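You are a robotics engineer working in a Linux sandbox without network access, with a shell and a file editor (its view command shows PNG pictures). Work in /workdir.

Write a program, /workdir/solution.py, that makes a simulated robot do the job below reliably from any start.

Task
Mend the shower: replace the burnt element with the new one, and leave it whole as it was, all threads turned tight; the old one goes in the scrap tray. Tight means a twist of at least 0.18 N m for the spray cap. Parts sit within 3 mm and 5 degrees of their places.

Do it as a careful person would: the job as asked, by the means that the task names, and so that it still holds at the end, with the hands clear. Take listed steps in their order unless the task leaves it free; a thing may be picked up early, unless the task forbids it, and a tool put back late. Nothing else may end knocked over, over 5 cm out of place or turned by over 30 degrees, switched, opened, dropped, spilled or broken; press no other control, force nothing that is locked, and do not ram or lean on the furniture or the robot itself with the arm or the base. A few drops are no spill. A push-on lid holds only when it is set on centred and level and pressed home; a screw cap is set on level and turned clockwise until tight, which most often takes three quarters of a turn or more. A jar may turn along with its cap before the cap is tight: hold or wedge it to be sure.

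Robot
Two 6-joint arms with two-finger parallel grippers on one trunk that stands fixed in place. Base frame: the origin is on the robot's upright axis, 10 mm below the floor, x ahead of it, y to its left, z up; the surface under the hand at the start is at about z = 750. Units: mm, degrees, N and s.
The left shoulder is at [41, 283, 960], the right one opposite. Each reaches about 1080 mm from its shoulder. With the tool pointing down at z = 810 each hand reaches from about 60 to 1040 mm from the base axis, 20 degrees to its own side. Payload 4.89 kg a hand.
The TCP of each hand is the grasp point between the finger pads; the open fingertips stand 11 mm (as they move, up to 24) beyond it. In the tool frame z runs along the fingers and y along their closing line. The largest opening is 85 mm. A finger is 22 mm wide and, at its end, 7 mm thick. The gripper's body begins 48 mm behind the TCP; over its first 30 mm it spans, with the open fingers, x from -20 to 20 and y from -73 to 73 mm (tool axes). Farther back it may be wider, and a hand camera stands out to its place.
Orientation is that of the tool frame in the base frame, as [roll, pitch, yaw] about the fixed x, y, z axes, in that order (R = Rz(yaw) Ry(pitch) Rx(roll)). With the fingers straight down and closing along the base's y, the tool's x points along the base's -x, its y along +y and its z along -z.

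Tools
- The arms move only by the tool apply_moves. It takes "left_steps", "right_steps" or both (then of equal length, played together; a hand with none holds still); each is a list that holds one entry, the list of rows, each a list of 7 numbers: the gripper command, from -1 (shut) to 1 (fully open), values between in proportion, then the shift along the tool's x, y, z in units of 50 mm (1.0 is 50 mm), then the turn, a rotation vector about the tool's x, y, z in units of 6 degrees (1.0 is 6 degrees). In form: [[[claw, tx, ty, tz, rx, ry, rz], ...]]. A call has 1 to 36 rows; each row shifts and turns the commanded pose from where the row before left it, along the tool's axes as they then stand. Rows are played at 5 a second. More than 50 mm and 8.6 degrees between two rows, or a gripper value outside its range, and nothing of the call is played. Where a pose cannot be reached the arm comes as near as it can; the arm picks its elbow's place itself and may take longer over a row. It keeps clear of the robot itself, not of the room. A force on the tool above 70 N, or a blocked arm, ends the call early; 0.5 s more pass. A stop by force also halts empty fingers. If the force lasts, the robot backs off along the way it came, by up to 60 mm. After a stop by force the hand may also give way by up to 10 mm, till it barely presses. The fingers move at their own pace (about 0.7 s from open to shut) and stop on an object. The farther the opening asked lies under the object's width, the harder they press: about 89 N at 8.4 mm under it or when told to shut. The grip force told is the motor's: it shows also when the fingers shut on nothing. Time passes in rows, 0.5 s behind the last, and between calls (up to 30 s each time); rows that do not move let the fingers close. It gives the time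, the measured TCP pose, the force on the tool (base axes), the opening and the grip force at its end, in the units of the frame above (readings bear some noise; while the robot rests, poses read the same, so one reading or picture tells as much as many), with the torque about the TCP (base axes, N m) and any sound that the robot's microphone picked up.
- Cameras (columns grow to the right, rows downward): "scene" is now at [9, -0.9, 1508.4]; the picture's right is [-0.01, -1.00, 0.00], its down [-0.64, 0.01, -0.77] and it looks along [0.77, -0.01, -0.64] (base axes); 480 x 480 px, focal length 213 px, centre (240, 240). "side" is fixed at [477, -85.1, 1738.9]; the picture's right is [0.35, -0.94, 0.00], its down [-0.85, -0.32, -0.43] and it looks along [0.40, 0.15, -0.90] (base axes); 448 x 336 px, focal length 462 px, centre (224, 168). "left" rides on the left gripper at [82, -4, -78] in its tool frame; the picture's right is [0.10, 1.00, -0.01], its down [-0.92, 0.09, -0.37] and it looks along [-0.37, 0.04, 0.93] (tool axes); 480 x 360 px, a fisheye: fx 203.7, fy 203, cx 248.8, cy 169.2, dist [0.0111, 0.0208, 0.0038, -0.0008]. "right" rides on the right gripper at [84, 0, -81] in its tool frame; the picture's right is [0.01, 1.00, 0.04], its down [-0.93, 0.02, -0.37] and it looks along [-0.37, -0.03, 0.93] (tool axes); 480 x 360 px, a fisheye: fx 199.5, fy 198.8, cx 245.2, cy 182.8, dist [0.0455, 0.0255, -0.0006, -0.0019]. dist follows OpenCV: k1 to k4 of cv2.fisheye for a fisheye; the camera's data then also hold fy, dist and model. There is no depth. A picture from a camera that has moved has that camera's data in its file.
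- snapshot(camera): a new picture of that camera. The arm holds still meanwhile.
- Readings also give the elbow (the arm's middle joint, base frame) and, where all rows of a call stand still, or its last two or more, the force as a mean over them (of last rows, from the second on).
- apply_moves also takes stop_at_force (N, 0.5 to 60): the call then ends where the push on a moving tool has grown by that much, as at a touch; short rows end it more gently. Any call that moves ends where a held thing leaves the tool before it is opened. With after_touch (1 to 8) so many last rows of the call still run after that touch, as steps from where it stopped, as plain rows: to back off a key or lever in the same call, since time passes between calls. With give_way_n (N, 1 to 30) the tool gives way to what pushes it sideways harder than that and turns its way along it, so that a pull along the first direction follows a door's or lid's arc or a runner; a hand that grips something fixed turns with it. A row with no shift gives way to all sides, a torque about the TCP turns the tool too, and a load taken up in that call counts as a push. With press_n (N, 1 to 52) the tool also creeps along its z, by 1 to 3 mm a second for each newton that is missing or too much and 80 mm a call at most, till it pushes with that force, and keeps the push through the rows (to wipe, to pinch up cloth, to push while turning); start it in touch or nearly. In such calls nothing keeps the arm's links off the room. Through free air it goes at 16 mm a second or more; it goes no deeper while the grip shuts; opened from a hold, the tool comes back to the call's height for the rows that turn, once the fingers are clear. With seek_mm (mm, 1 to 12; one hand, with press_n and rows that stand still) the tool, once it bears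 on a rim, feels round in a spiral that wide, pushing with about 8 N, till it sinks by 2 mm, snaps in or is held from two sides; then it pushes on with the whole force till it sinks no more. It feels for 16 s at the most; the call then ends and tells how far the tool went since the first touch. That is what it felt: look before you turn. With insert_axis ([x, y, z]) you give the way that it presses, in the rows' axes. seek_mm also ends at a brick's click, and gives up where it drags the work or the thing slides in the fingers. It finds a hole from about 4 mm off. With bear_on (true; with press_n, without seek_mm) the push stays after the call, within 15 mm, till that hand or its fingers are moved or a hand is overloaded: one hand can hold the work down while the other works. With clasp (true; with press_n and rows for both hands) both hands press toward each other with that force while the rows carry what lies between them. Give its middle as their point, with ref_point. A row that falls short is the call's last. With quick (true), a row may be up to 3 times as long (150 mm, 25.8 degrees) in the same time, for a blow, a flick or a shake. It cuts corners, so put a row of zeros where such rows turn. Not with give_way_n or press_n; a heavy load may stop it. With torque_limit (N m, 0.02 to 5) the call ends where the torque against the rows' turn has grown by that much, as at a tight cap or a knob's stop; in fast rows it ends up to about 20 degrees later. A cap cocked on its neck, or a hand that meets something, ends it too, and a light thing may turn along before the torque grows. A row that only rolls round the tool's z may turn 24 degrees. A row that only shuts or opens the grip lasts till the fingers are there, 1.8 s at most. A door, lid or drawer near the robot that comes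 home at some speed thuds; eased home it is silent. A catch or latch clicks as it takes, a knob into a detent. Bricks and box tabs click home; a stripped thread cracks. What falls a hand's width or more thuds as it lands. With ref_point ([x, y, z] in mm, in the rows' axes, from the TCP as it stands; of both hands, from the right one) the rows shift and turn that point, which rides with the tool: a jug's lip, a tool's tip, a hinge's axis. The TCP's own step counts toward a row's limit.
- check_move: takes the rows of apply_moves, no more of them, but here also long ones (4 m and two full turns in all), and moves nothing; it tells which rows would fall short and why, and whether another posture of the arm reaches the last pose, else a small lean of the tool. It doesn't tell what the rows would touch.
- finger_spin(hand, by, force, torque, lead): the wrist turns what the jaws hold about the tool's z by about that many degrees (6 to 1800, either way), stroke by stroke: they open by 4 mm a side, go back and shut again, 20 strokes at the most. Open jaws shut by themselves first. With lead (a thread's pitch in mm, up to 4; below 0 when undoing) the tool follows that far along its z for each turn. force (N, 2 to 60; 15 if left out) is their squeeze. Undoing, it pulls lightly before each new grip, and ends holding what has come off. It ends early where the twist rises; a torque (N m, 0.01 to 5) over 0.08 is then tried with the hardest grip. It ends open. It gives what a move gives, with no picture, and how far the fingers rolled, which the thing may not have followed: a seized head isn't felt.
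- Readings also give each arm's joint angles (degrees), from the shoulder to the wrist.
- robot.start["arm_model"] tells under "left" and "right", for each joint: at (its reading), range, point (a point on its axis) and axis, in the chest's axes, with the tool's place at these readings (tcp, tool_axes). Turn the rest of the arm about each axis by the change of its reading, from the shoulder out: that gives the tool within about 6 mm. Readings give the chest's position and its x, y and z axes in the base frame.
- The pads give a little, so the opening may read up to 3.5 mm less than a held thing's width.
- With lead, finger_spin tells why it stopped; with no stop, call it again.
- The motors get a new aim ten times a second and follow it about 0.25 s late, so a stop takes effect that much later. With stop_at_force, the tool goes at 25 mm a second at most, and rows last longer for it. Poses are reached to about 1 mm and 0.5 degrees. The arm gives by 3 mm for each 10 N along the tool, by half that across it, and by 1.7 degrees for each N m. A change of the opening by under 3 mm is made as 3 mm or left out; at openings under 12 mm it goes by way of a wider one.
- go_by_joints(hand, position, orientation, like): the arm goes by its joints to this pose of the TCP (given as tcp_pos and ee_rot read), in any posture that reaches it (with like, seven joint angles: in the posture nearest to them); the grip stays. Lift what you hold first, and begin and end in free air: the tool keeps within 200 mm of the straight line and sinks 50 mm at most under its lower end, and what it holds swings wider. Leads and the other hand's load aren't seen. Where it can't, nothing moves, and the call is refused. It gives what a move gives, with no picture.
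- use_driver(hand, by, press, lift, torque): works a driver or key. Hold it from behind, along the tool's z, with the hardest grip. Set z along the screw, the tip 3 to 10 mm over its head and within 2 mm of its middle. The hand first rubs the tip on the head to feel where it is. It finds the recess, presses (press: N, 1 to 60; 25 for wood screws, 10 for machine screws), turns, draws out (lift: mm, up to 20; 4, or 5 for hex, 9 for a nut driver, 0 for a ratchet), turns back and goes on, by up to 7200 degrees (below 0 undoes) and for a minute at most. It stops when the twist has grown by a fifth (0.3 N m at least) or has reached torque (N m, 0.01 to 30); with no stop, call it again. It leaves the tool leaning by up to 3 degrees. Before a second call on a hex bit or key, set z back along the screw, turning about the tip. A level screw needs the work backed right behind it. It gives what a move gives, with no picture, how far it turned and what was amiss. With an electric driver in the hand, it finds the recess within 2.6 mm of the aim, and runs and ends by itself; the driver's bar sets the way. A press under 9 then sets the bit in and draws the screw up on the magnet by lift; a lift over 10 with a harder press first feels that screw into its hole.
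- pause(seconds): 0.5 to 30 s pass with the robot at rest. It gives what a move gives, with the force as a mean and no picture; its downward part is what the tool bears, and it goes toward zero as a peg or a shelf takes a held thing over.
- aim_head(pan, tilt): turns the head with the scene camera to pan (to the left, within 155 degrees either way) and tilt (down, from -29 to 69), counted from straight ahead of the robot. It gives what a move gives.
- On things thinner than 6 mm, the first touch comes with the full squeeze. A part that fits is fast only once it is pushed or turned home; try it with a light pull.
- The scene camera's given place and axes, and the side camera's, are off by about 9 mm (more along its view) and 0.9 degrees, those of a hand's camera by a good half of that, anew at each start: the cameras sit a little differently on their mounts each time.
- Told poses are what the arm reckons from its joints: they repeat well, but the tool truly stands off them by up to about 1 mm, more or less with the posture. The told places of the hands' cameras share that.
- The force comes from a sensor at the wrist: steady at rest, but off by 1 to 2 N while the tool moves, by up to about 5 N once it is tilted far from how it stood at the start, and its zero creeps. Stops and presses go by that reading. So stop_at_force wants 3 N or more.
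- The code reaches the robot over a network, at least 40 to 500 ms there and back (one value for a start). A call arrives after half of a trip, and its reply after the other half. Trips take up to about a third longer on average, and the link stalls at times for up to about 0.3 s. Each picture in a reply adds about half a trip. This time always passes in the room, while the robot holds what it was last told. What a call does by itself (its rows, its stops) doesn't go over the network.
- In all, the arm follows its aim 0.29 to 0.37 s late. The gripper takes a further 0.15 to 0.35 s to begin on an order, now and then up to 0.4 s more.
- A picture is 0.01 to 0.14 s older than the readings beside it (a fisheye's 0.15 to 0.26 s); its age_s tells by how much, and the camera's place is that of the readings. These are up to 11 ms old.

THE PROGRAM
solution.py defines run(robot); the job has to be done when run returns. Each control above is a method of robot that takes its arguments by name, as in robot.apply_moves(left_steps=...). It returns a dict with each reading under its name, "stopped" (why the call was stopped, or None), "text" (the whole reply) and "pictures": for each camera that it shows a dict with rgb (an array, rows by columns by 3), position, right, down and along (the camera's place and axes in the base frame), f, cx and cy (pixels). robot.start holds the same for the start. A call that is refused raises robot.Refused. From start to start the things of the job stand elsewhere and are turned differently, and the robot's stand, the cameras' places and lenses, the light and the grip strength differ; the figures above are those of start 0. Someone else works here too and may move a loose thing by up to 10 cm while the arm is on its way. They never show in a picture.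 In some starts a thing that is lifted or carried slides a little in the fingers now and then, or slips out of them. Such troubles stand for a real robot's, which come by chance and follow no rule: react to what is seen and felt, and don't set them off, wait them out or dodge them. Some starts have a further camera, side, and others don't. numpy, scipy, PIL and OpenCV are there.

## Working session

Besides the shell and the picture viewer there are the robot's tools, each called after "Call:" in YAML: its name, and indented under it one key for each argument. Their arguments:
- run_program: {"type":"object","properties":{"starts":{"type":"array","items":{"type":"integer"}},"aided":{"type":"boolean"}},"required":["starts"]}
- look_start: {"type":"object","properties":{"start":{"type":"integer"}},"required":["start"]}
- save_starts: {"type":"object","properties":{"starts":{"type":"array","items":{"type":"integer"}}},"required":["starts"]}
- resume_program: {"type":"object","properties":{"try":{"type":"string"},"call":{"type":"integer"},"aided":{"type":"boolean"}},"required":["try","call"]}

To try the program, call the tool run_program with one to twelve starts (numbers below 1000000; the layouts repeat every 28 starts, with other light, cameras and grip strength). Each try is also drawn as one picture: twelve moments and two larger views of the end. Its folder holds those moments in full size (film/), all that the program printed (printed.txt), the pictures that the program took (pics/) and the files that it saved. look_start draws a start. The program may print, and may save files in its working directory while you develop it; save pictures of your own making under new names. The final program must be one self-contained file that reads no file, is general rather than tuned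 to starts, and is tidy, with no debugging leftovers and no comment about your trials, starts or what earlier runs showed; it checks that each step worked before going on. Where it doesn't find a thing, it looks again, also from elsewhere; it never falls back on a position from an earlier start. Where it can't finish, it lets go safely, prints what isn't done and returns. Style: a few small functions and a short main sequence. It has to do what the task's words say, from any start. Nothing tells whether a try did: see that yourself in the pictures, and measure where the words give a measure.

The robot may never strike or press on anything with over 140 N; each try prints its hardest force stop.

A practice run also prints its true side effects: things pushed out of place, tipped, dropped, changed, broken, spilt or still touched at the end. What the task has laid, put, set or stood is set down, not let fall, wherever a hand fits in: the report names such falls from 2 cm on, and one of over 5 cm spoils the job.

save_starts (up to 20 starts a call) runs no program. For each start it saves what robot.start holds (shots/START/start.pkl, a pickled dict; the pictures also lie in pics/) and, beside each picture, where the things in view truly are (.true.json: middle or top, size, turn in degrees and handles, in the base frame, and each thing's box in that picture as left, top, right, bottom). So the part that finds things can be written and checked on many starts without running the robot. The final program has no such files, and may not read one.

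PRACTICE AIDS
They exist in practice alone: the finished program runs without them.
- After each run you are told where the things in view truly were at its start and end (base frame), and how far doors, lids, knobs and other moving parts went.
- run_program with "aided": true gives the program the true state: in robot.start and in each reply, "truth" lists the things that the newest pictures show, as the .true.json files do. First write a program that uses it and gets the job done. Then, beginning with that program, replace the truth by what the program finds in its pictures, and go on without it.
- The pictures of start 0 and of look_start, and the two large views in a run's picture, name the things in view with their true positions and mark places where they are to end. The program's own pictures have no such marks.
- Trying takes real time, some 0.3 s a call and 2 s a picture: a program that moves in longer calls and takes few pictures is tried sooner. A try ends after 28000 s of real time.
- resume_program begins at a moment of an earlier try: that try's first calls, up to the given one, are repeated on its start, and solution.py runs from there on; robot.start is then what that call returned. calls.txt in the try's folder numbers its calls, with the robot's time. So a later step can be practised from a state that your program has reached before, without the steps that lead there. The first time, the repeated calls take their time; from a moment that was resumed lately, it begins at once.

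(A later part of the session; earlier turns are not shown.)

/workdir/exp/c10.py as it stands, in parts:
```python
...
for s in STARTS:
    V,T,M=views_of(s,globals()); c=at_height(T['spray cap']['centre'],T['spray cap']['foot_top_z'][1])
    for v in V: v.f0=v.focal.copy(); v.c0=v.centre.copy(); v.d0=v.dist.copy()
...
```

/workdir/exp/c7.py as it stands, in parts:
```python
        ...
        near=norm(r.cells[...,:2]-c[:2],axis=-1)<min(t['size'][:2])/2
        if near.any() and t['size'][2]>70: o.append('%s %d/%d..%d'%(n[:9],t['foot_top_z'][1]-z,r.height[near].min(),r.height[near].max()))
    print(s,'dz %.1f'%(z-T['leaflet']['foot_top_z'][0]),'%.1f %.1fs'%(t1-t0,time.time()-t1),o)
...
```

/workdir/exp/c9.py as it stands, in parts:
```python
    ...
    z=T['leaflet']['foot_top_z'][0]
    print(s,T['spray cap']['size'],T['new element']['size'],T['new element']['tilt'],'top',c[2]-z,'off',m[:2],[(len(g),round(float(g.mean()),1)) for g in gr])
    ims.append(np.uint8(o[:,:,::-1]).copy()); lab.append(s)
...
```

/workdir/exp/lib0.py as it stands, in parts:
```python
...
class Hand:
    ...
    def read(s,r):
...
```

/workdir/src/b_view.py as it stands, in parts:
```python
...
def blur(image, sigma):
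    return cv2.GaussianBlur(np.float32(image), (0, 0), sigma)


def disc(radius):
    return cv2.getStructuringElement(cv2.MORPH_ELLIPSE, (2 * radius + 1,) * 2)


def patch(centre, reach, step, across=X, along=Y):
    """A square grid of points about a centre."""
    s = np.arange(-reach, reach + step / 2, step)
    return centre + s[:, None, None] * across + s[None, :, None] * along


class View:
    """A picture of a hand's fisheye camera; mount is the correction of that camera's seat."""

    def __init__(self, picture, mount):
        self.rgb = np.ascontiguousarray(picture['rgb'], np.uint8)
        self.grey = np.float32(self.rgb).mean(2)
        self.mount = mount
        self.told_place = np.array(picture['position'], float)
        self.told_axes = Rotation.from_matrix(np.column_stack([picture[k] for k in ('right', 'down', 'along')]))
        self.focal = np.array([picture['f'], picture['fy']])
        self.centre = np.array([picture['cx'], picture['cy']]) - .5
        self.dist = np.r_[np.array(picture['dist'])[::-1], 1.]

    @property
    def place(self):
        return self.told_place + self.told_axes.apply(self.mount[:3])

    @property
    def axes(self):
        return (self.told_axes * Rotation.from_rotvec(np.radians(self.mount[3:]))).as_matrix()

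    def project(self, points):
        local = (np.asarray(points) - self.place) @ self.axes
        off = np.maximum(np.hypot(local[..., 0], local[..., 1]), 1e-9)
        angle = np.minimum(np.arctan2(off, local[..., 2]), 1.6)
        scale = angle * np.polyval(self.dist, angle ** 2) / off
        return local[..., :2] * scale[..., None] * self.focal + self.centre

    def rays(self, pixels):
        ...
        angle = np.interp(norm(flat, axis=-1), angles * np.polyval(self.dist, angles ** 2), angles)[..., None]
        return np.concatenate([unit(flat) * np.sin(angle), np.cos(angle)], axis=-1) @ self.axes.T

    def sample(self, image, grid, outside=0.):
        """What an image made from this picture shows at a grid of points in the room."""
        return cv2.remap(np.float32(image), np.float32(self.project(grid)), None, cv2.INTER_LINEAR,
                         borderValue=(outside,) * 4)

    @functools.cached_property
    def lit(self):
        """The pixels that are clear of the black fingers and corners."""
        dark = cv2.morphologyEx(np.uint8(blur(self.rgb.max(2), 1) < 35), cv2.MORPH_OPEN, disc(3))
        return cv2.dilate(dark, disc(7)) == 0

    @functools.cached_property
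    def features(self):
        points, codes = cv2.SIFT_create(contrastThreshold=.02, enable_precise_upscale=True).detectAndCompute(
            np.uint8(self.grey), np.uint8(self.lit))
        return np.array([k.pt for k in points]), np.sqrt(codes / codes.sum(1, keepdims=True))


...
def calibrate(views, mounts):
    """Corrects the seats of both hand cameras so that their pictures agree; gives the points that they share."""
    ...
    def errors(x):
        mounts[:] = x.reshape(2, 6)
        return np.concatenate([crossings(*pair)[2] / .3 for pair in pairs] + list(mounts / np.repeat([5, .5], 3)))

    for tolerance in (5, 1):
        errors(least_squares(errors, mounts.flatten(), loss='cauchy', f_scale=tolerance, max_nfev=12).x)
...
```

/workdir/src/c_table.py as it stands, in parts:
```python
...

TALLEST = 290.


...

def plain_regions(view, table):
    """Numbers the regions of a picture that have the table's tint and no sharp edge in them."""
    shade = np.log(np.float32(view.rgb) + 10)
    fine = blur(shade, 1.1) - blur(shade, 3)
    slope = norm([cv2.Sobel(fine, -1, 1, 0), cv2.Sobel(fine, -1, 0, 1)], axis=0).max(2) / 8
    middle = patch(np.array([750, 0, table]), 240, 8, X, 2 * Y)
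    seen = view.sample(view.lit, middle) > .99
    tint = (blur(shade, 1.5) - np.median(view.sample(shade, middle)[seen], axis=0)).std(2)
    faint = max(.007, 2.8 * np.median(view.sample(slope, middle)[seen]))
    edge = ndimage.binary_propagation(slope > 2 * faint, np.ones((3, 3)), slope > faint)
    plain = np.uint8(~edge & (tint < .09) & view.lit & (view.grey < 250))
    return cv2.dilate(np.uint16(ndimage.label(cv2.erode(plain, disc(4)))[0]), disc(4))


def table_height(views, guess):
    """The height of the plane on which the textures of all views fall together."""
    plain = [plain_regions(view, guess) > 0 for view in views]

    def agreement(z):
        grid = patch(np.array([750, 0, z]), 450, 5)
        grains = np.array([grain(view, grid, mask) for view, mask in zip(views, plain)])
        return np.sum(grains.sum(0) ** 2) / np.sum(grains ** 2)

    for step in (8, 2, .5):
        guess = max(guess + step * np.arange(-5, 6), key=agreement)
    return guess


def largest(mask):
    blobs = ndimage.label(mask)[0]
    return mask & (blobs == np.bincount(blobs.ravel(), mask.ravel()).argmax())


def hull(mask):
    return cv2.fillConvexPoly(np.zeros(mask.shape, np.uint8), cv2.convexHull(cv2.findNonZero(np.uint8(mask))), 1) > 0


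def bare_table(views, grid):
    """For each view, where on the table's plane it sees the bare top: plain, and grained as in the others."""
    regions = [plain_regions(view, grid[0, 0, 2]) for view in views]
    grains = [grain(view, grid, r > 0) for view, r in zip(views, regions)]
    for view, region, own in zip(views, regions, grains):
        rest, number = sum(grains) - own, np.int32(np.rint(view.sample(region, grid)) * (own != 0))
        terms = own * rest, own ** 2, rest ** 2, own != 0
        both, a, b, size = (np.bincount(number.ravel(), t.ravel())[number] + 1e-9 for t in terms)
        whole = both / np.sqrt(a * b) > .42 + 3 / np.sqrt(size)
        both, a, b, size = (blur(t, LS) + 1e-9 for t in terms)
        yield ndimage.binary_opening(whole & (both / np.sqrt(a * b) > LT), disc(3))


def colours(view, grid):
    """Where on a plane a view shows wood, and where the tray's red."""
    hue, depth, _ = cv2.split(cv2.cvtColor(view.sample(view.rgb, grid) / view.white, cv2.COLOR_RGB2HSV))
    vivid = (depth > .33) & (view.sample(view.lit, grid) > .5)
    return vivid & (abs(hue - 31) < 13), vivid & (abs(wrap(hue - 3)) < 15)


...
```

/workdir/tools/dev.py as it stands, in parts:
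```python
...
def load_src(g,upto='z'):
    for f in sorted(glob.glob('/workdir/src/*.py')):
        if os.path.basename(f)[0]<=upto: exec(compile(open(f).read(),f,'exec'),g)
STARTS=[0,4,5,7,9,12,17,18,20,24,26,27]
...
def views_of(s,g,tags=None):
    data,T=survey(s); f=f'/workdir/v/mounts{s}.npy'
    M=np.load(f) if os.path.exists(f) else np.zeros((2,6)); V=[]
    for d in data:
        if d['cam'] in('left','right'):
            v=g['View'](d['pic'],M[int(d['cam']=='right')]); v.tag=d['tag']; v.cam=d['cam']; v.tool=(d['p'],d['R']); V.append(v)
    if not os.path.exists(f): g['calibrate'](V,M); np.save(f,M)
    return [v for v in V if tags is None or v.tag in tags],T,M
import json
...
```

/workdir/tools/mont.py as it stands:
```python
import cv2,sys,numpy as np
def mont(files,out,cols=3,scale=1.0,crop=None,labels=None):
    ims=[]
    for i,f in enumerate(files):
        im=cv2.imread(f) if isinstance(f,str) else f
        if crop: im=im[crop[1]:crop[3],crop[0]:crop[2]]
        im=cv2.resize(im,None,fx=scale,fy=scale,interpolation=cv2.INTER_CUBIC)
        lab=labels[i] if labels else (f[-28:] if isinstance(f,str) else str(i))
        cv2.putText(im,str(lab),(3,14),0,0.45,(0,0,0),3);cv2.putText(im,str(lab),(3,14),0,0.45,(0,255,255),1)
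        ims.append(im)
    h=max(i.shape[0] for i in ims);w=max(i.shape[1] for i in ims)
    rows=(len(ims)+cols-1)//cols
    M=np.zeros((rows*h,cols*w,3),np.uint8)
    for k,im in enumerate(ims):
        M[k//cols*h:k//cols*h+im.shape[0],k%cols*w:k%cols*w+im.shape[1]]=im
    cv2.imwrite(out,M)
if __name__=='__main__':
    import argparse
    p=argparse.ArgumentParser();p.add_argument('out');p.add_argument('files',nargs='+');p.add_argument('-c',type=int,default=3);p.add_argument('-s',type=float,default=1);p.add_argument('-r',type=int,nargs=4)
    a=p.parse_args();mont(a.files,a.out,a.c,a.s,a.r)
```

View /workdir/v/a.png

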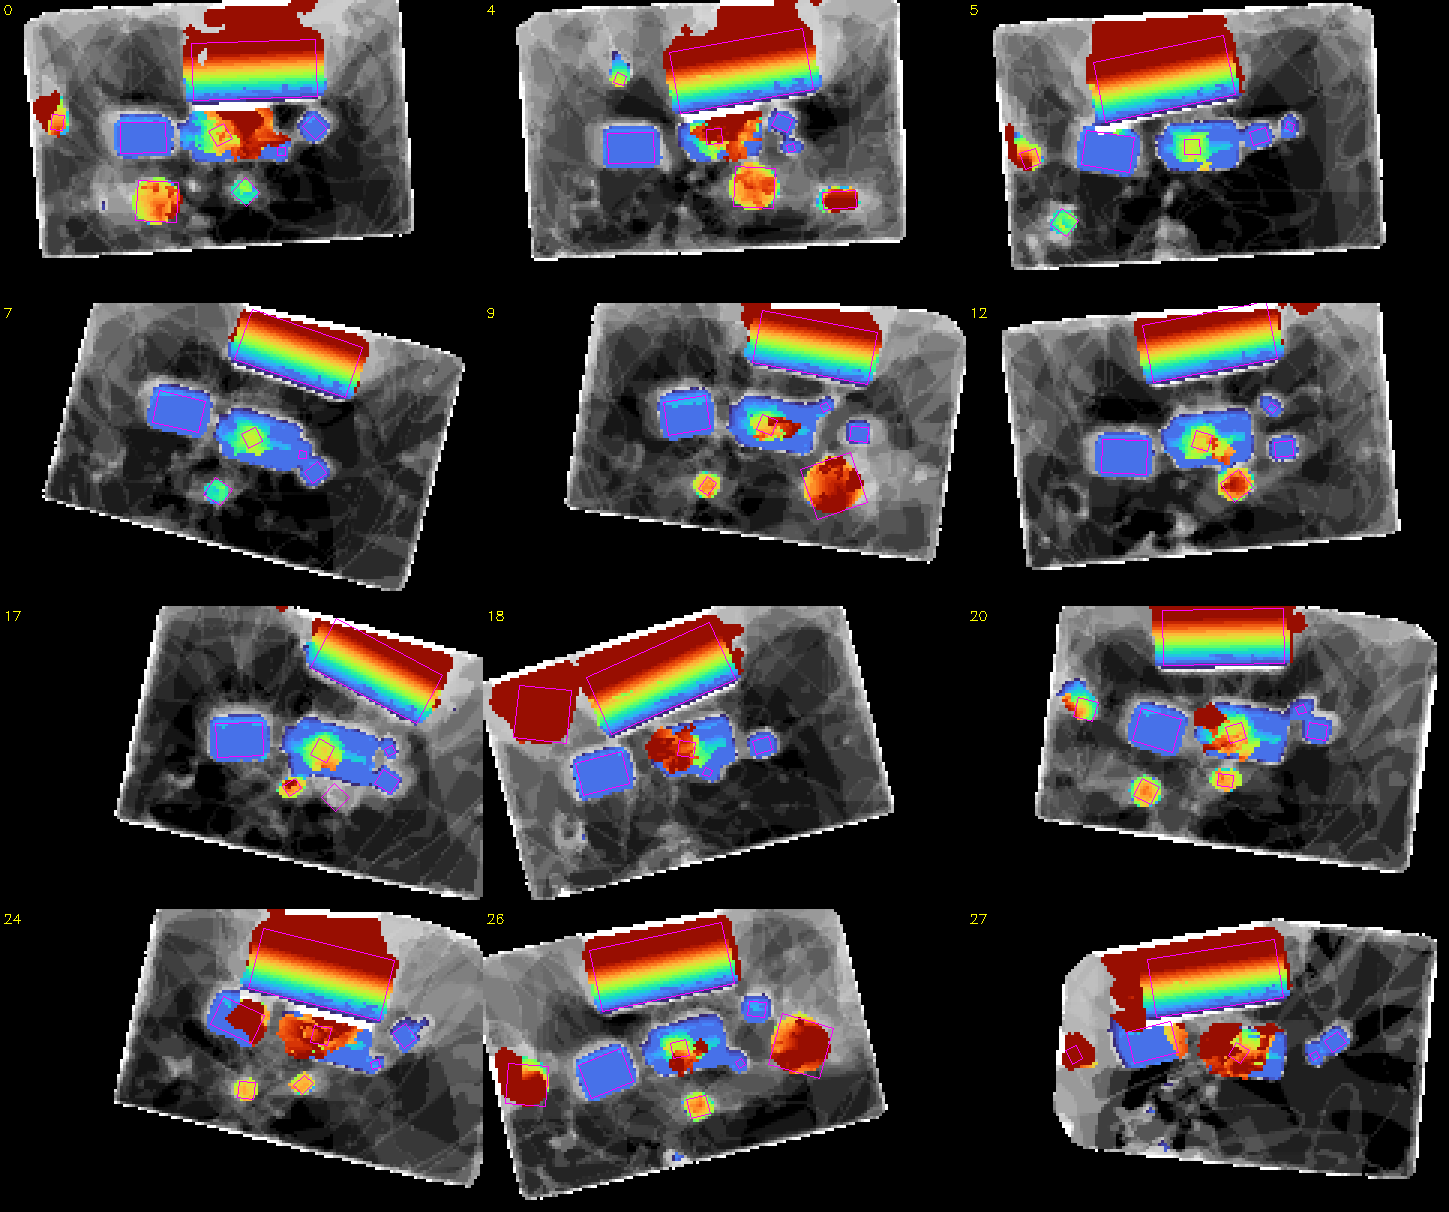

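```bash
cd /workdir; cat > src/a_geom.py <<'E'
"""Mend the electric shower: open it, swap the heating element, close it again.

Lengths are in mm, angles in degrees, poses are 4 x 4 matrices in the base frame.
A part's pose sits in the middle of its top, with z running down its axis to its foot.
"""
import functools
import itertools

import cv2
import numpy as np
from numpy.linalg import inv, norm
from scipy import ndimage
from scipy.optimize import least_squares, minimize
from scipy.spatial.transform import Rotation

X, Y, Z = np.eye(3)


class Trouble(Exception):
    """A step did not work."""


# ---------------------------------------------------------------- geometry

def unit(v):
    v = np.asarray(v, float)
    return v / np.maximum(norm(v, axis=-1, keepdims=True), 1e-9)


def heading(v):
    return np.degrees(np.arctan2(v[1], v[0]))


def level(degrees):
    return np.array([np.cos(np.radians(degrees)), np.sin(np.radians(degrees)), 0.])


def wrap(angle, period=360.):
    return (angle + period / 2) % period - period / 2


def at_height(p, z):
    return np.array([p[0], p[1], z], float)


def pose(p, axes=np.eye(3)):
    T = np.eye(4)
    T[:3, :3], T[:3, 3] = axes, p
    return T


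def origin(T):
    return T[..., :3, 3]


def axis(T):
    return T[..., :3, 2]


def turn(vector):
    """The pose of a turn about a vector, by its length."""
    return pose(0., cv2.Rodrigues(np.radians(vector))[0])


def turn_between(a, b):
    """The vector, in the axes of pose a, of the turn that leads to pose b."""
    return Rotation.from_matrix(a[:3, :3].T @ b[:3, :3]).as_rotvec(degrees=True)


def leant(T, lean, toward):
    """A pose tipped about its origin, so that what pointed down leans toward a heading."""
    return pose(origin(T)) @ turn(lean * level(toward - 90)) @ pose(-origin(T)) @ T


def frame(p, x, z):
    """The pose at p with the given z, and an x as near as can be to the given one."""
    y = unit(np.cross(z, x))
    return pose(p, np.column_stack([np.cross(y, unit(z)), y, unit(z)]))


def down(p, yaw=0.):
    """The pose at p whose z points down; at yaw 0 a hand's camera is on the robot's side."""
    return frame(p, -level(yaw), -Z)


def between(a, b, roll=0., step=40., swing=8.):
    """The poses that lead from a (left out) to b, with a further roll about their own z."""
    spin = turn_between(a, b)
    n = int(max(norm(origin(b) - origin(a)) / step, norm(spin + roll * Z) / swing)) + 1
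    return np.array([pose(t * (origin(b) - origin(a))) @ a @ turn(t * spin) @ turn(t * roll * Z)
                     for t in np.arange(1, n + 1) / n])


def climb(score, steps, rounds=2):
    """The offsets, of about the size of the steps, at which a score is highest, and that score."""
    free = np.diag(np.asarray(steps, float))[np.nonzero(steps)]
    x = np.zeros(len(free))
    for size in .4 ** np.arange(rounds):
        corners = x + size * np.vstack([0 * x, np.eye(len(x))])
        x = minimize(lambda x: -score(x @ free), x, method='Nelder-Mead',
                     options=dict(initial_simplex=corners, xatol=.03, fatol=np.inf)).x
    return x @ free, score(x @ free)


def nudged(T, offsets):
    """A pose shifted along and turned about its own axes."""
    return T @ pose(offsets[:3]) @ turn(offsets[3:6])


def shoulder(side):
    return np.array([60., 420. * side, 960.])


def arm_posture(side, poses):
    """Elbow-up postures for tool poses (side: 1 left, -1 right).

    Gives the slack (negative out of reach or beyond a joint's range), the corners of
    the links from the elbow to the wrist, and the angle of the last joint."""
    base, tx, tz = shoulder(side), poses[:, :3, 0], axis(poses)
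    wrist3 = origin(poses) - 242 * tz
    d = wrist3 - base
    far = np.maximum(norm(d[:, :2], axis=1), 135)
    pan = np.arctan2(d[:, 1], d[:, 0]) + side * np.arcsin(134 / far)
    u = np.column_stack([np.cos(pan), np.sin(pan), 0 * pan])
    v = np.cross(Z, u)
    a = unit(np.cross(tz, v))
    wrist2 = wrist3 - 100 * a
    out, up = np.sum((wrist2 - base) * u, 1), wrist2[:, 2] - base[2]
    span = np.hypot(out, up)
    bend = np.arccos(np.clip((span ** 2 - 425 ** 2 - 392.2 ** 2) / (2 * 425 * 392.2), -1, 1))
    lift = np.arctan2(out, up) - np.arctan2(392.2 * np.sin(bend), 425 + 392.2 * np.cos(bend))
    elbow = base + 425 * (np.sin(lift)[:, None] * u + np.cos(lift)[:, None] * Z)
    pitch = np.degrees(lift + bend + np.arctan2(a[:, 2], np.sum(a * u, 1)))
    sway = np.degrees(np.arcsin(np.clip(np.sum(tz * v, 1), -1, 1)))
    roll = np.degrees(np.arctan2(-np.sum(np.cross(a, tx) * tz, 1), -np.sum(a * tx, 1)))
    slack = np.min([816.5 - span, far - 260, 3 * (150 - np.degrees(bend)), 3 * (150 - abs(pitch - 103)),
                    3 * (70 - abs(sway)), 3 * (171 - abs(roll))], axis=0)
    return slack, np.stack([elbow, wrist2 + 134 * side * v, wrist2, wrist3], axis=1), roll
E
python3 - <<'E'
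s=open('src/b_view.py').read()
s=s.replace('''    @property
    def place(self):
        return self.told_place + self.told_axes.apply(self.mount[:3])

    @property
    def axes(self):
        return (self.told_axes * Rotation.from_rotvec(np.radians(self.mount[3:]))).as_matrix()
''','''        self.correct()

    def correct(self):
        seat = nudged(self.told, self.mount)
        self.place, self.axes = origin(seat), seat[:3, :3]
''').replace('''1.]

        self.correct()''','''1.]
        self.correct()''')
s=s.replace('''        self.told_place = np.array(picture['position'], float)
        self.told_axes = Rotation.from_matrix(np.column_stack([picture[k] for k in ('right', 'down', 'along')]))
''','''        self.told = frame(picture['position'], picture['right'], picture['along'])
''')
s=s.replace('''    """A picture of a hand's fisheye camera; mount is the correction of that camera's seat."""

    def __init__(self, picture, mount):''','''    """A picture of a hand's fisheye camera, with the correction of its seat and its white."""

    def __init__(self, picture, mount, white):''').replace("self.mount = mount\n","self.mount, self.white = mount, white\n")
s=s.replace('''        mounts[:] = x.reshape(2, 6)
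''','''        mounts[:] = x.reshape(2, 6)
        for view in views:
            view.correct()
''')
s=s.replace('''    @functools.cached_property
    def features''','''    @functools.cached_property
    def warmth(self):
        """About 1 for the element's orange, 0 for grey, black and red, -1 for the cup's blue."""
        r, g, b = cv2.split(np.float32(blur(self.rgb, .6) / self.white))
        not_red = np.clip(6 * (g - b) / (abs(r - b) + .05) - 1, 0, 1)
        return 2.8 * (r - b) / (r + g + b + .3) * np.where(r > b, not_red, 1)

    @functools.cached_property
    def features''')
open('src/b_view.py','w').write(s)

s=open('src/c_table.py').read()
i=s.index('def colours')
s=s[:i].replace('blur(t, LS)','blur(t, 4)').replace('> LT)','> .3)')+'''def flat_thing(views, z, hue, within):
    """The middle, long direction and half sizes of the largest flat thing of a hue: the board or the tray."""
    grid = patch(np.array([800, 0, z]), 800, 4)[75:-75]
    votes = seen = 0
    for view in views:
        tone, depth, _ = cv2.split(cv2.cvtColor(view.sample(view.rgb / view.white, grid), cv2.COLOR_RGB2HSV))
        lit = view.sample(view.lit, grid)
        votes, seen = votes + lit * (depth > .3) * (abs(wrap(tone - hue)) < 14), seen + lit
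    mask = largest(ndimage.binary_opening((votes > .3 * seen + .2) & within(grid)))
    if mask.sum() < 300:
        raise Trouble('the board or the tray was not seen')
    solid = ndimage.binary_fill_holes(ndimage.binary_closing(mask, disc(6)))
    points = grid[ndimage.binary_opening(solid, disc(9)) if hue > 20 else hull(mask)]
    middle, size, angle = cv2.minAreaRect(np.float32(points[:, :2]))
    along = level(angle if size[0] > size[1] else angle + 90)
    return at_height(middle, z), along * np.sign(along[1] + 1e-9), np.sort(size)[::-1] / 2


def before_leaflet(points, layers):
    """Which cells lie in the free air over the leaflet's leaning front, found as a plane among the points."""
    points = points[(abs(points[:, 2] - layers[0, 0, 0, 2] - 160) < 130) & (points[:, 0] < 1400)]
    trio = points[np.random.default_rng(0).integers(len(points), size=(3, 500))]
    normals = unit(np.cross(trio[1] - trio[0], trio[2] - trio[0]))
    near = (abs(points @ normals.T - np.sum(normals * trio[0], 1)) < 5) & (abs(abs(normals[:, 2]) - .35) < .2)
    on = points[near[:, near.sum(0).argmax()]]
    normal = np.linalg.svd(on - on.mean(0), full_matrices=False)[2][2]
    ahead, along = (layers - on.mean(0)) @ normal * np.sign(normal[2]), unit(np.cross(normal, Z))
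    first, last = np.percentile(on @ along, [1, 99]) + [-40, 40]
    return (ahead > 8) & (ahead[0] < 30) & (layers @ along > first) & (layers @ along < last)


def behind(view, image, grid, layers):
    """What an image on the table's grid holds behind the points of the layers, as seen from a view."""
    eye, corner = view.place, grid[0, 0]
    feet = eye + (layers - eye) * (corner[2] - eye[2]) / (layers[..., 2:] - eye[2])
    return np.array([cv2.remap(np.float32(image), where, None, cv2.INTER_LINEAR)
                     for where in np.float32((feet - corner)[..., 1::-1] / 4)])


class Relief:
    """A height map of the table: whatever the pictures do not see the bare top through is solid."""

    def __init__(self, views, points, table):
        grid = patch(np.array([800, 0, table]), 800, 4)[75:-75]
        self.cells = patch(np.array([800, 0, table]), 800, 10)[30:-30]
        layers = np.array([self.cells + h * Z for h in np.arange(0, TALLEST, 10)])
        bares = list(bare_table(views, grid))
        top = hull(largest(ndimage.binary_opening(sum(bares) > 1, disc(3))))
        counts = sum(behind(view, np.dstack([bare, top * view.sample(view.lit & (view.grey < 250), grid)]), grid, layers)
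                     for view, bare in zip(views, bares))
        through, seen = counts[..., 0], counts[..., 1]
        solid = through < np.clip(.27 * seen, .9, np.where(layers[..., 2] < table + 100, 3.5, 1.9))
        solid &= ~before_leaflet(points, layers)
        self.inland = cv2.resize(4 * ndimage.distance_transform_edt(top), self.cells.shape[1::-1])
        self.plainness = through[0] / (seen[0] + 1)
        self.height = np.zeros(self.inland.shape)
        layer = foot = ndimage.binary_dilation(ndimage.binary_opening(solid[0] & (self.inland > 30)))
        for k in range(len(solid)):
            layer = solid[k] & foot & ndimage.binary_dilation(layer)
            self.height[layer] = 10 * k + 10

    def at(self, image, points):
        """What an image on the map's cells holds under the points."""
        return ndimage.map_coordinates(image, np.moveaxis(points - self.cells[0, 0], -1, 0)[:2] / 10, order=1)
'''
s=s.replace('''    middle = patch(np.array([750, 0, table]), 240, 8, X, 2 * Y)
    seen = view.sample(view.lit, middle) > .99
    tint = (blur(shade, 1.5) - np.median(view.sample(shade, middle)[seen], axis=0)).std(2)
    faint = max(.007, 2.8 * np.median(view.sample(slope, middle)[seen]))
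''','''    tint = (blur(shade, 1.5) - on_table(view, shade)).std(2)
    faint = max(.007, 2.8 * on_table(view, slope))
''').replace('def plain_regions(view, table):','''def on_table(view, image):
    """The usual value of an image over the middle of the table."""
    middle = patch(np.array([750, 0, ROUGH_TABLE]), 240, 8, X, 2 * Y)
    return np.median(view.sample(image, middle)[view.sample(view.lit, middle) > .99], axis=0)


def plain_regions(view):''').replace('plain_regions(view, guess)','plain_regions(view)').replace('plain_regions(view, grid[0, 0, 2])','plain_regions(view)').replace('TALLEST = 290.\n','ROUGH_TABLE = 745.\nTALLEST = 290.\n').replace('def table_height(views, guess):','def table_height(views, guess=ROUGH_TABLE):')
open('src/c_table.py','w').write(s)
E
cat > src/d_parts.py <<'E'


# ---------------------------------------------------------------- the parts, by their looks

class Part:
    """A round part. Its pieces are cylinders: (from, to, radius, warmth), counted from its top."""

    def __init__(self, name, size, pieces, length):
        self.name, self.size, self.length = name, size, size * length
        self.pieces = np.array(pieces, float) * [size, size, size, 1]
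        self.width, self.radius = 2 * self.pieces[0, 2], self.pieces[:, 2].max()
        self.pose = None


CAP = [(0, 62, 27.5, 0)], 62
CUP = [(0, 55, 19, -1)], 55
ELEMENT = [(0, 13, 11.5, 1), (13, 43, 10.8, .35), (43, 47.5, 13, 1)], 57
PIN_REACH = 6.5
SPRAY_HOLES = np.array([r * level(360 * k / n) for r, n in ((6, 6), (13, 12), (20, 24)) for k in range(n)])
CIRCLE = np.array([level(a) for a in range(0, 360, 15)])


def placed(T, points):
    return points @ T[:3, :3].T + origin(T)


def dots(image, size):
    """How much each pixel looks like the middle of a small dark dot, from 0 to 1."""
    shade = blur(np.log(image + 5), size)
    xx, xy, yy = (cv2.Sobel(shade, -1, a, b) * size ** 2 / 4 for a, b in ((2, 0), (1, 1), (0, 2)))
    return np.tanh(np.maximum((xx + yy) / 2 - np.hypot((xx - yy) / 2, xy), 0) / .015)


def spot_holes(view, T, reach, sizes):
    """Searches the plane of a pose for the cap's spray holes: how well they match, their pose and size."""
    grid = patch(origin(T), reach + 25, .5, T[:3, 0], T[:3, 1])
    marks = blur(dots(view.sample(view.grey, grid), 1.8), 1.2)
    found = []
    for size, spin in itertools.product(sizes, range(0, 60, 4)):
        stencil = np.zeros((101, 101), np.float32)
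        stencil[tuple(np.int32(50.5 + 2 * size * placed(turn(spin * Z), SPRAY_HOLES)).T[:2])] = 1
        stencil = blur(stencil, 1.5) - blur(stencil, 4)
        _, match, _, (col, row) = cv2.minMaxLoc(cv2.filter2D(marks, -1, stencil / 4.2))
        found.append((match, pose(grid[row, col], T[:3, :3]) @ turn(spin * Z), size))
    return max(found, key=lambda f: f[0])


def fit_holes(views, T, size, steps):
    """The cap's pose and size at which its spray holes lie best on the dark dots."""
    shades = [np.log(view.grey + 5) for view in views]
    darks = [np.minimum(blur(shade, 2.5) - blur(shade, .8), .3) for shade in shades]

    def score(x):
        holes = placed(nudged(T, x), SPRAY_HOLES[None] * (size + x[6]))
        return np.mean([view.sample(dark, holes) for view, dark in zip(views, darks)])

    x, _ = climb(score, steps, 3)
    return nudged(T, x), size + x[6]


def drawing(view, part, T, corner, shape):
    """The part's warmth as a view would show it, three times enlarged."""
    canvas = np.zeros(shape, np.float32)
    eye = (view.place - origin(T)) @ axis(T)
    for start, end, radius, warmth in sorted(part.pieces, key=lambda p: -abs(np.clip(eye, p[0], p[1]) - eye)):
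        rims = placed(T, np.vstack([radius * CIRCLE + start * Z, radius * CIRCLE + end * Z]))
        outline = cv2.convexHull(np.int32(16 * (3 * (view.project(rims) - corner) + 1)))
        cv2.fillConvexPoly(canvas, outline, abs(warmth), shift=4)
    return canvas


def fit_outline(views, part, T, steps):
    """The pose near T at which a coloured part's drawing matches the views best, and how well (up to 1)."""
    middle, crops = pose(part.length / 2 * Z), []
    for view in views:
        half = int(view.focal[0] * (part.length / 2 + 22) / norm(origin(T @ middle) - view.place))
        centre = np.rint(view.project(origin(T @ middle)))
        crop = cv2.getRectSubPix(np.float32(view.warmth * np.sign(part.pieces[0, 3])), (2 * half + 1,) * 2, centre)
        crop = np.clip(crop, 0, 1 if len(part.pieces) > 1 else .5)
        crops.append((view, centre - half, cv2.resize(crop, None, fx=3, fy=3)))

    def score(x):
        total = 0
        for view, corner, crop in crops:
            drawn = drawing(view, part, nudged(T @ middle, x) @ inv(middle), corner, crop.shape)
            near = cv2.dilate(drawn, np.ones((19, 19), np.uint8)) > 0
            a, b = drawn[near], crop[near]
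            if len(a):
                total += np.mean((a - a.mean()) * b) / (a.std() * np.hypot(b.std(), .05) + 1e-9)
        return total / len(crops)

    x, match = climb(score, steps)
    return nudged(T @ middle, x) @ inv(middle), match


def lying(part, middle, degrees):
    """The pose of a part that lies with its foot toward a heading."""
    return frame(middle - part.length / 2 * level(degrees), Z, level(degrees))


def spot_lying(views, part, centre, reach, within):
    """Searches a level plane for a coloured part on its side: how well it matches, and its pose."""
    grid = patch(centre, reach, 1.5)
    weights = [view.sample(view.lit, grid) / norm(grid - view.place, axis=-1) ** 4 + 1e-16 for view in views]
    image = np.average([view.sample(view.warmth, grid) for view in views], axis=0, weights=weights)
    image, flat, found = np.float32(np.clip(image, -1, 1) * within(grid)), patch(0 * Z, 42, 1.5), []
    for degrees in range(0, 360, 15):
        along, across = flat @ level(degrees) + part.length / 2, abs(flat @ level(degrees + 90))
        stencil = blur(sum(w * ((along > a) & (along <= b) & (across < r)) for a, b, r, w in part.pieces), 1.3)
        near = (along > -10) & (along < part.pieces[-1, 1] + 10) & (across < part.radius + 10)
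        stencil = np.float32((stencil - stencil[near].mean()) * near)
        mean, square = (cv2.filter2D(i, -1, np.float32(near / near.sum())) for i in (image, image ** 2))
        match = cv2.filter2D(image, -1, stencil) / np.sqrt(np.sum(stencil ** 2) * near.sum() * (square - mean ** 2 + .01))
        found.append((match.max(), lying(part, grid.reshape(-1, 3)[match.argmax()], degrees)))
    return max(found, key=lambda f: f[0])
E
python3 - <<'E'
s=open('tools/dev.py').read()
s=s.replace("else np.zeros((2,6)); V=[]","else np.zeros((2,6)); V=[]; Wh=np.ones((2,3))").replace("M[int(d['cam']=='right')]);","M[int(d['cam']=='right')],Wh[int(d['cam']=='right')]);")
s=s.replace("    return [v for v in V if tags","    for k,c in enumerate(('left','right')): Wh[k]=np.median([g['on_table'](v,v.rgb) for v in V if v.cam==c and v.tag=='survey'],0)\n    return [v for v in V if tags")
open('tools/dev.py','w').write(s)
E
cat > exp/c11.py <<'E'
import sys; sys.path.insert(0,'tools')
from dev import *
load_src(globals(),'d')
ims=[]
for s in STARTS:
    V,T,M=views_of(s,globals()); S=V[:14]; P=calibrate(V,M); z=table_height(S); r=Relief(S,P,z)
    within=lambda g:r.at(r.inland,g)>15
    c=at_height(T['spray cap']['centre'],T['spray cap']['foot_top_z'][1])
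    m,al,h=flat_thing(S,z+12,31,within); sz=T['spray cap']['size'][0]/55
    tm,tal,th=flat_thing(S,z+25,3,within)
    print(s,'board',np.round([(c-m)@al/sz,(c-m)@np.cross(Z,al),heading(al)]),np.round(h/sz),'tray',np.round(tm-T['scrap']['top'])[:2],np.round(th*2),T['scrap']['size'],end=' ')
    t0=time.time(); o=[]
    for i in (14,15,16):
        q,C,size=spot_holes(V[i],down(at_height(m+40*al,z+135)),60,np.arange(.88,1.13,.04)); o.append('%.2f %.0f'%(q,norm((origin(C)-c)[:2])))
    q0=spot_holes(V[16],down(c+[70,-70,0]),30,[1])[0]
    C,size=fit_holes(V[16:17],C,size,[1,1,0,0,0,2,.02])
    print(o,'%.2f'%q0,'%.1fs'%(time.time()-t0),end=' ')
    el=Part('e',sz,*ELEMENT); t0=time.time(); q,E=spot_lying(S,el,np.array([750,0,z+15]),620,within); e=np.array(T['new element']['centre'])
    print('el %.2f'%q,np.round(origin(E@pose(el.length/2*Z))-e),'%.1fs'%(time.time()-t0),end=' ');t0=time.time()
    v=min(V,key=lambda v:norm(v.place-e)+1e3*(v.sample(v.lit,patch(e,30,10)).min()<1))
    F=[fit_outline([v],el,lying(el,at_height(origin(E@pose(el.length/2*Z)),z+12.3*sz),heading(axis(E))+f),[0,3,3,8,0,0]) for f in (0,180)]
    print('%.2f %.2f'%(F[0][1],F[1][1]),np.round(origin(F[0][0]@pose(el.length/2*Z))-e,1),'%.1fs'%(time.time()-t0))
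E
python3 exp/c11.py
```

```text
0 board [  4. -92. 180.] [73. 66.] tray [-1. -5.] [176. 116.] [144.0, 96.0] ['1.24 13', '1.54 13', '1.25 13'] 0.62 1.1s el 0.84 [1. 1. 4.] 2.9s 0.81 0.70 [0.3 0.9 1.2] 0.1s
4 board [-5. 96.  0.] [69. 52.] tray [-3. -7.] [180. 116.] [147.0, 97.0] ['0.77 209', '0.75 95', '0.80 110'] 0.69 1.1s el 0.79 [ 2. -1.  5.] 2.8s 0.83 0.78 [0.5 0.8 1.4] 0.1s
5 board [  6. -98. 180.] [71. 50.] tray [-2. -8.] [191. 133.] [155.0, 110.0] ['0.64 68', '0.62 50', '0.68 69'] 0.83 1.1s el 0.79 [1. 2. 8.] 2.9s 0.83 0.77 [ 1.7 -0.1  3.9] 0.0s
7 board [ 16. -94. 153.] [74. 59.] tray [-6. -5.] [184. 126.] [151.0, 101.0] ['1.59 3', '2.21 5', '2.12 5'] 0.76 1.1s el 0.86 [-0.  0.  4.] 2.8s 0.83 0.71 [-0.5  0.5  0.1] 0.1s
9 board [  1. -84. 169.] [72. 67.] tray [-4. -3.] [168. 134.] [135.0, 106.0] ['1.88 1', '2.22 2', '2.10 2'] 0.77 1.1s el 0.81 [0. 0. 4.] 2.9s 0.67 0.73 [ 2.1 -2.   0.6] 0.0s
12 board [ 97. -32. 101.] [57. 50.] tray [-4. -6.] [168. 124.] [143.0, 107.0] ['2.35 3', '2.86 4', '3.03 4'] 0.58 1.1s el 0.75 [5. 2. 2.] 2.9s 0.70 0.80 [4.4 4.7 0. ] 0.1s
17 board [34.  1. 76.] [118.  72.] tray [-3. -2.] [180. 132.] [148.0, 106.0] ['2.02 5', '2.91 7', '2.07 9'] 0.63 1.1s el 0.86 [0. 0. 2.] 2.9s 0.78 0.55 [ 0.4 -1.7 -0.3] 0.1s
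18 board [ 37. -14. 104.] [117.  82.] tray [ -2. -11.] [186. 127.] [152.0, 104.0] ['2.54 4', '2.86 5', '2.81 6'] 0.72 1.1s el 0.72 [-2. -1.  6.] 2.9s 0.79 0.60 [-0.1  0.9  2.4] 0.1s
20 board [  8. -97. 166.] [72. 63.] tray [-3. -2.] [168. 134.] [134.0, 107.0] ['0.84 4', '1.59 4', '1.29 6'] 0.66 1.1s el 0.78 [-3.  0.  4.] 2.9s 0.78 0.68 [-0.2  2.   2.2] 0.1s
24 board [ -1. -95. 166.] [72. 63.] tray [-6. -3.] [174. 123.] [144.0, 99.0] ['1.36 2', '1.65 3', '1.46 3'] 0.78 1.1s el 0.82 [0. 0. 2.] 2.9s 0.84 0.73 [ 0.4  0.1 -0. ] 0.1s
26 board [ 36.  -3. 104.] [115.  71.] tray [ 1. -4.] [176. 133.] [146.0, 111.0] ['2.90 3', '2.98 4', '2.93 4'] 0.59 1.1s el 0.80 [-0.  1.  6.] 2.9s 0.82 0.65 [ 0.2 -0.4  2.6] 0.1s
27 board [ 24. -97. 160.] [72. 52.] tray [-2. -2.] [176. 125.] [146.0, 99.0] ['0.61 3', '1.89 4', '2.11 5'] 0.70 1.1s el 0.76 [ 2. -2.  4.] 2.9s 0.76 0.54 [ 0.8  0.8 -0.1] 0.0s
```

```bash
cd /workdir; python3 - <<'E'
s=open('src/c_table.py').read()
i=s.index('def flat_thing'); j=s.index('def before_leaflet')
s=s[:i]+'''def spot_oblong(views, centre, reach, hue, half, within):
    """Searches a level plane for an oblong of a hue: how well it matches, its middle and its long direction."""
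    grid, flat, votes, seen, found = patch(centre, reach, 4), patch(0 * Z, 160, 4), 0, .01, []
    for view in views:
        tone, depth, _ = cv2.split(cv2.cvtColor(view.sample(view.rgb / view.white, grid), cv2.COLOR_RGB2HSV))
        lit = view.sample(view.lit, grid)
        votes, seen = votes + lit * (depth > .3) * (abs(wrap(tone - hue)) < 14), seen + lit
    image = np.float32(np.clip(2.5 * votes / seen - .5, 0, 1) * within(grid))
    for degrees in range(0, 180, 5):
        out = np.maximum(abs(flat @ level(degrees)) - half[0], abs(flat @ level(degrees + 90)) - half[1])
        match = cv2.filter2D(image, -1, (out < 0) / np.sum(out < 0) - (abs(out - 20) < 10) / np.sum(abs(out - 20) < 10))
        found.append((match.max(), grid.reshape(-1, 3)[match.argmax()], level(degrees)))
    return max(found, key=lambda f: f[0])


'''+s[j:]
open('src/c_table.py','w').write(s)
s=open('exp/c11.py').read()
s=s.replace("m,al,h=flat_thing(S,z+12,31,within)","qb,m,al=spot_oblong(S,np.array([800,0,z+12]),600,31,(112,68),within)").replace("tm,tal,th=flat_thing(S,z+25,3,within)","qt,tm,tal=spot_oblong(S,np.array([800,0,z+25]),700,3,(75,54),within)")
s=s.replace("np.round(h/sz)","'%.2f'%qb").replace("np.round(th*2),T['scrap']['size']","'%.2f'%qt,wrap(heading(tal)-T['scrap']['yaw'],180).round()")
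s+='''    im=cv2.resize(v.rgb[:,:,::-1],None,fx=4,fy=4); w=cv2.resize(np.uint8(np.clip(v.warmth,0,1)*255),None,fx=4,fy=4); Tb=max(F,key=lambda f:f[1])[0]
    for a,b,rr,_ in el.pieces: cv2.polylines(im,[cv2.convexHull(np.int32(4*v.project(placed(Tb,np.vstack([rr*CIRCLE+a*Z,rr*CIRCLE+b*Z])))+2))],True,(0,255,0))
    u=tuple(4*v.project(e)); ims+=[cv2.getRectSubPix(im,(200,200),u),cv2.cvtColor(cv2.getRectSubPix(w,(200,200),u),cv2.COLOR_GRAY2BGR)]
mont(ims,'v/a.png',8,1,None,np.repeat(STARTS,2).tolist())
'''
open('exp/c11.py','w').write(s)
E
python3 exp/c11.py | cut -c1-130
```

```text
0 board [38. -3. 95.] 0.59 tray [ 1. -1.] 0.98 -1.0 ['2.93 2', '3.18 2', '3.11 3'] 0.62 1.2s el 0.84 [1. 1. 4.] 3.3s 0.81 0.70 [0.
4 board [34. -2. 95.] 0.55 tray [-1. -5.] 0.96 -1.0 ['2.49 3', '2.22 6', '1.38 8'] 0.69 1.3s el 0.79 [ 2. -1.  5.] 3.3s 0.83 0.78 
5 board [34. -3. 95.] 0.61 tray [-2. -1.] 0.89 -1.0 ['1.99 4', '2.48 6', '2.11 6'] 0.83 1.2s el 0.79 [1. 2. 8.] 3.2s 0.83 0.77 [ 1
7 board [30. -2. 75.] 0.60 tray [-4. -2.] 0.97 3.0 ['1.75 3', '2.60 5', '2.71 5'] 0.76 1.2s el 0.86 [-0.  0.  4.] 3.1s 0.83 0.71 [
9 board [33. -6. 85.] 0.55 tray [-3.  1.] 0.97 1.0 ['2.60 1', '2.90 2', '2.88 2'] 0.77 1.2s el 0.81 [0. 0. 4.] 3.2s 0.67 0.73 [ 2.
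12 board [36. -3. 95.] 0.55 tray [-2. -6.] 0.99 2.0 ['2.42 3', '2.93 4', '3.01 4'] 0.58 1.1s el 0.75 [5. 2. 2.] 3.0s 0.70 0.80 [4.
17 board [37.  2. 75.] 0.47 tray [-1.  0.] 0.96 -2.0 ['2.00 5', '2.94 7', '2.10 9'] 0.63 1.1s el 0.86 [0. 0. 2.] 2.9s 0.78 0.55 [ 
18 board [ 39.  -4. 105.] 0.59 tray [-4. -8.] 0.95 0.0 ['2.51 3', '2.85 5', '2.82 6'] 0.72 1.1s el 0.72 [-2. -1.  6.] 2.9s 0.79 0.
20 board [38. -0. 80.] 0.56 tray [-1. -2.] 0.98 1.0 ['2.04 3', '2.58 3', '2.99 5'] 0.66 1.1s el 0.78 [-3.  0.  4.] 2.9s 0.78 0.68 
24 board [37. -3. 75.] 0.53 tray [-5. -3.] 0.98 0.0 ['2.85 2', '3.13 3', '3.14 3'] 0.78 1.1s el 0.82 [0. 0. 2.] 2.9s 0.84 0.73 [ 0
26 board [ 33.  -3. 105.] 0.59 tray [ 2. -1.] 0.97 -2.0 ['2.92 2', '3.00 3', '2.83 4'] 0.59 1.1s el 0.80 [-0.  1.  6.] 2.9s 0.82 0
27 board [37. -7. 90.] 0.54 tray [ 2. -1.] 0.90 1.0 ['0.89 3', '2.56 4', '2.69 5'] 0.70 1.1s el 0.76 [ 2. -2.  4.] 2.9s 0.76 0.54 
```

View /workdir/v/a.png

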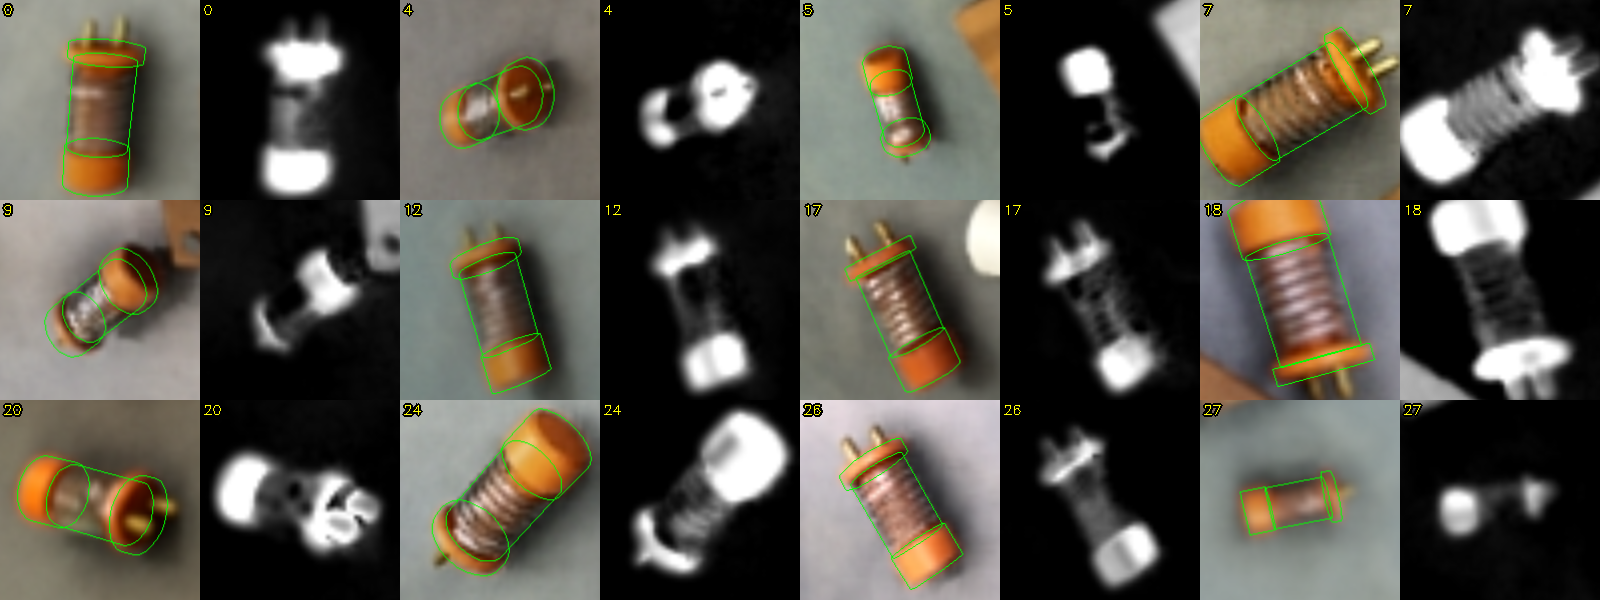

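```bash
cd /workdir
cat runs/0{09,10,11}_start3/printed.txt | grep -o "stop=.*" | sed 's/[0-9.]\+/N/g' | sort | uniq -c | sort -rn | cut -c1-330 | head -14; tail -3 runs/011_start3/calls.txt | cut -c1-200
```

```text
     54 stop=None []
     18 stop=stopped in row N (left hand): the force on the tool changed by as much []
      3 stop=stopped in row N (left hand): the force on the tool changed by as muc []
      1 stop=stopped in row N (left hand): the torque grew by the amount asked; th []
      1 stop=stopped in row N (left hand): it sank and bears again, or is held fro ['the left tool went since the first touch: [-N, -N, -N]']
      1 stop=None ['heard: snap']
352 551.4 s apply_moves
353 552.6 s apply_moves
354 552.7 s snapshot
```

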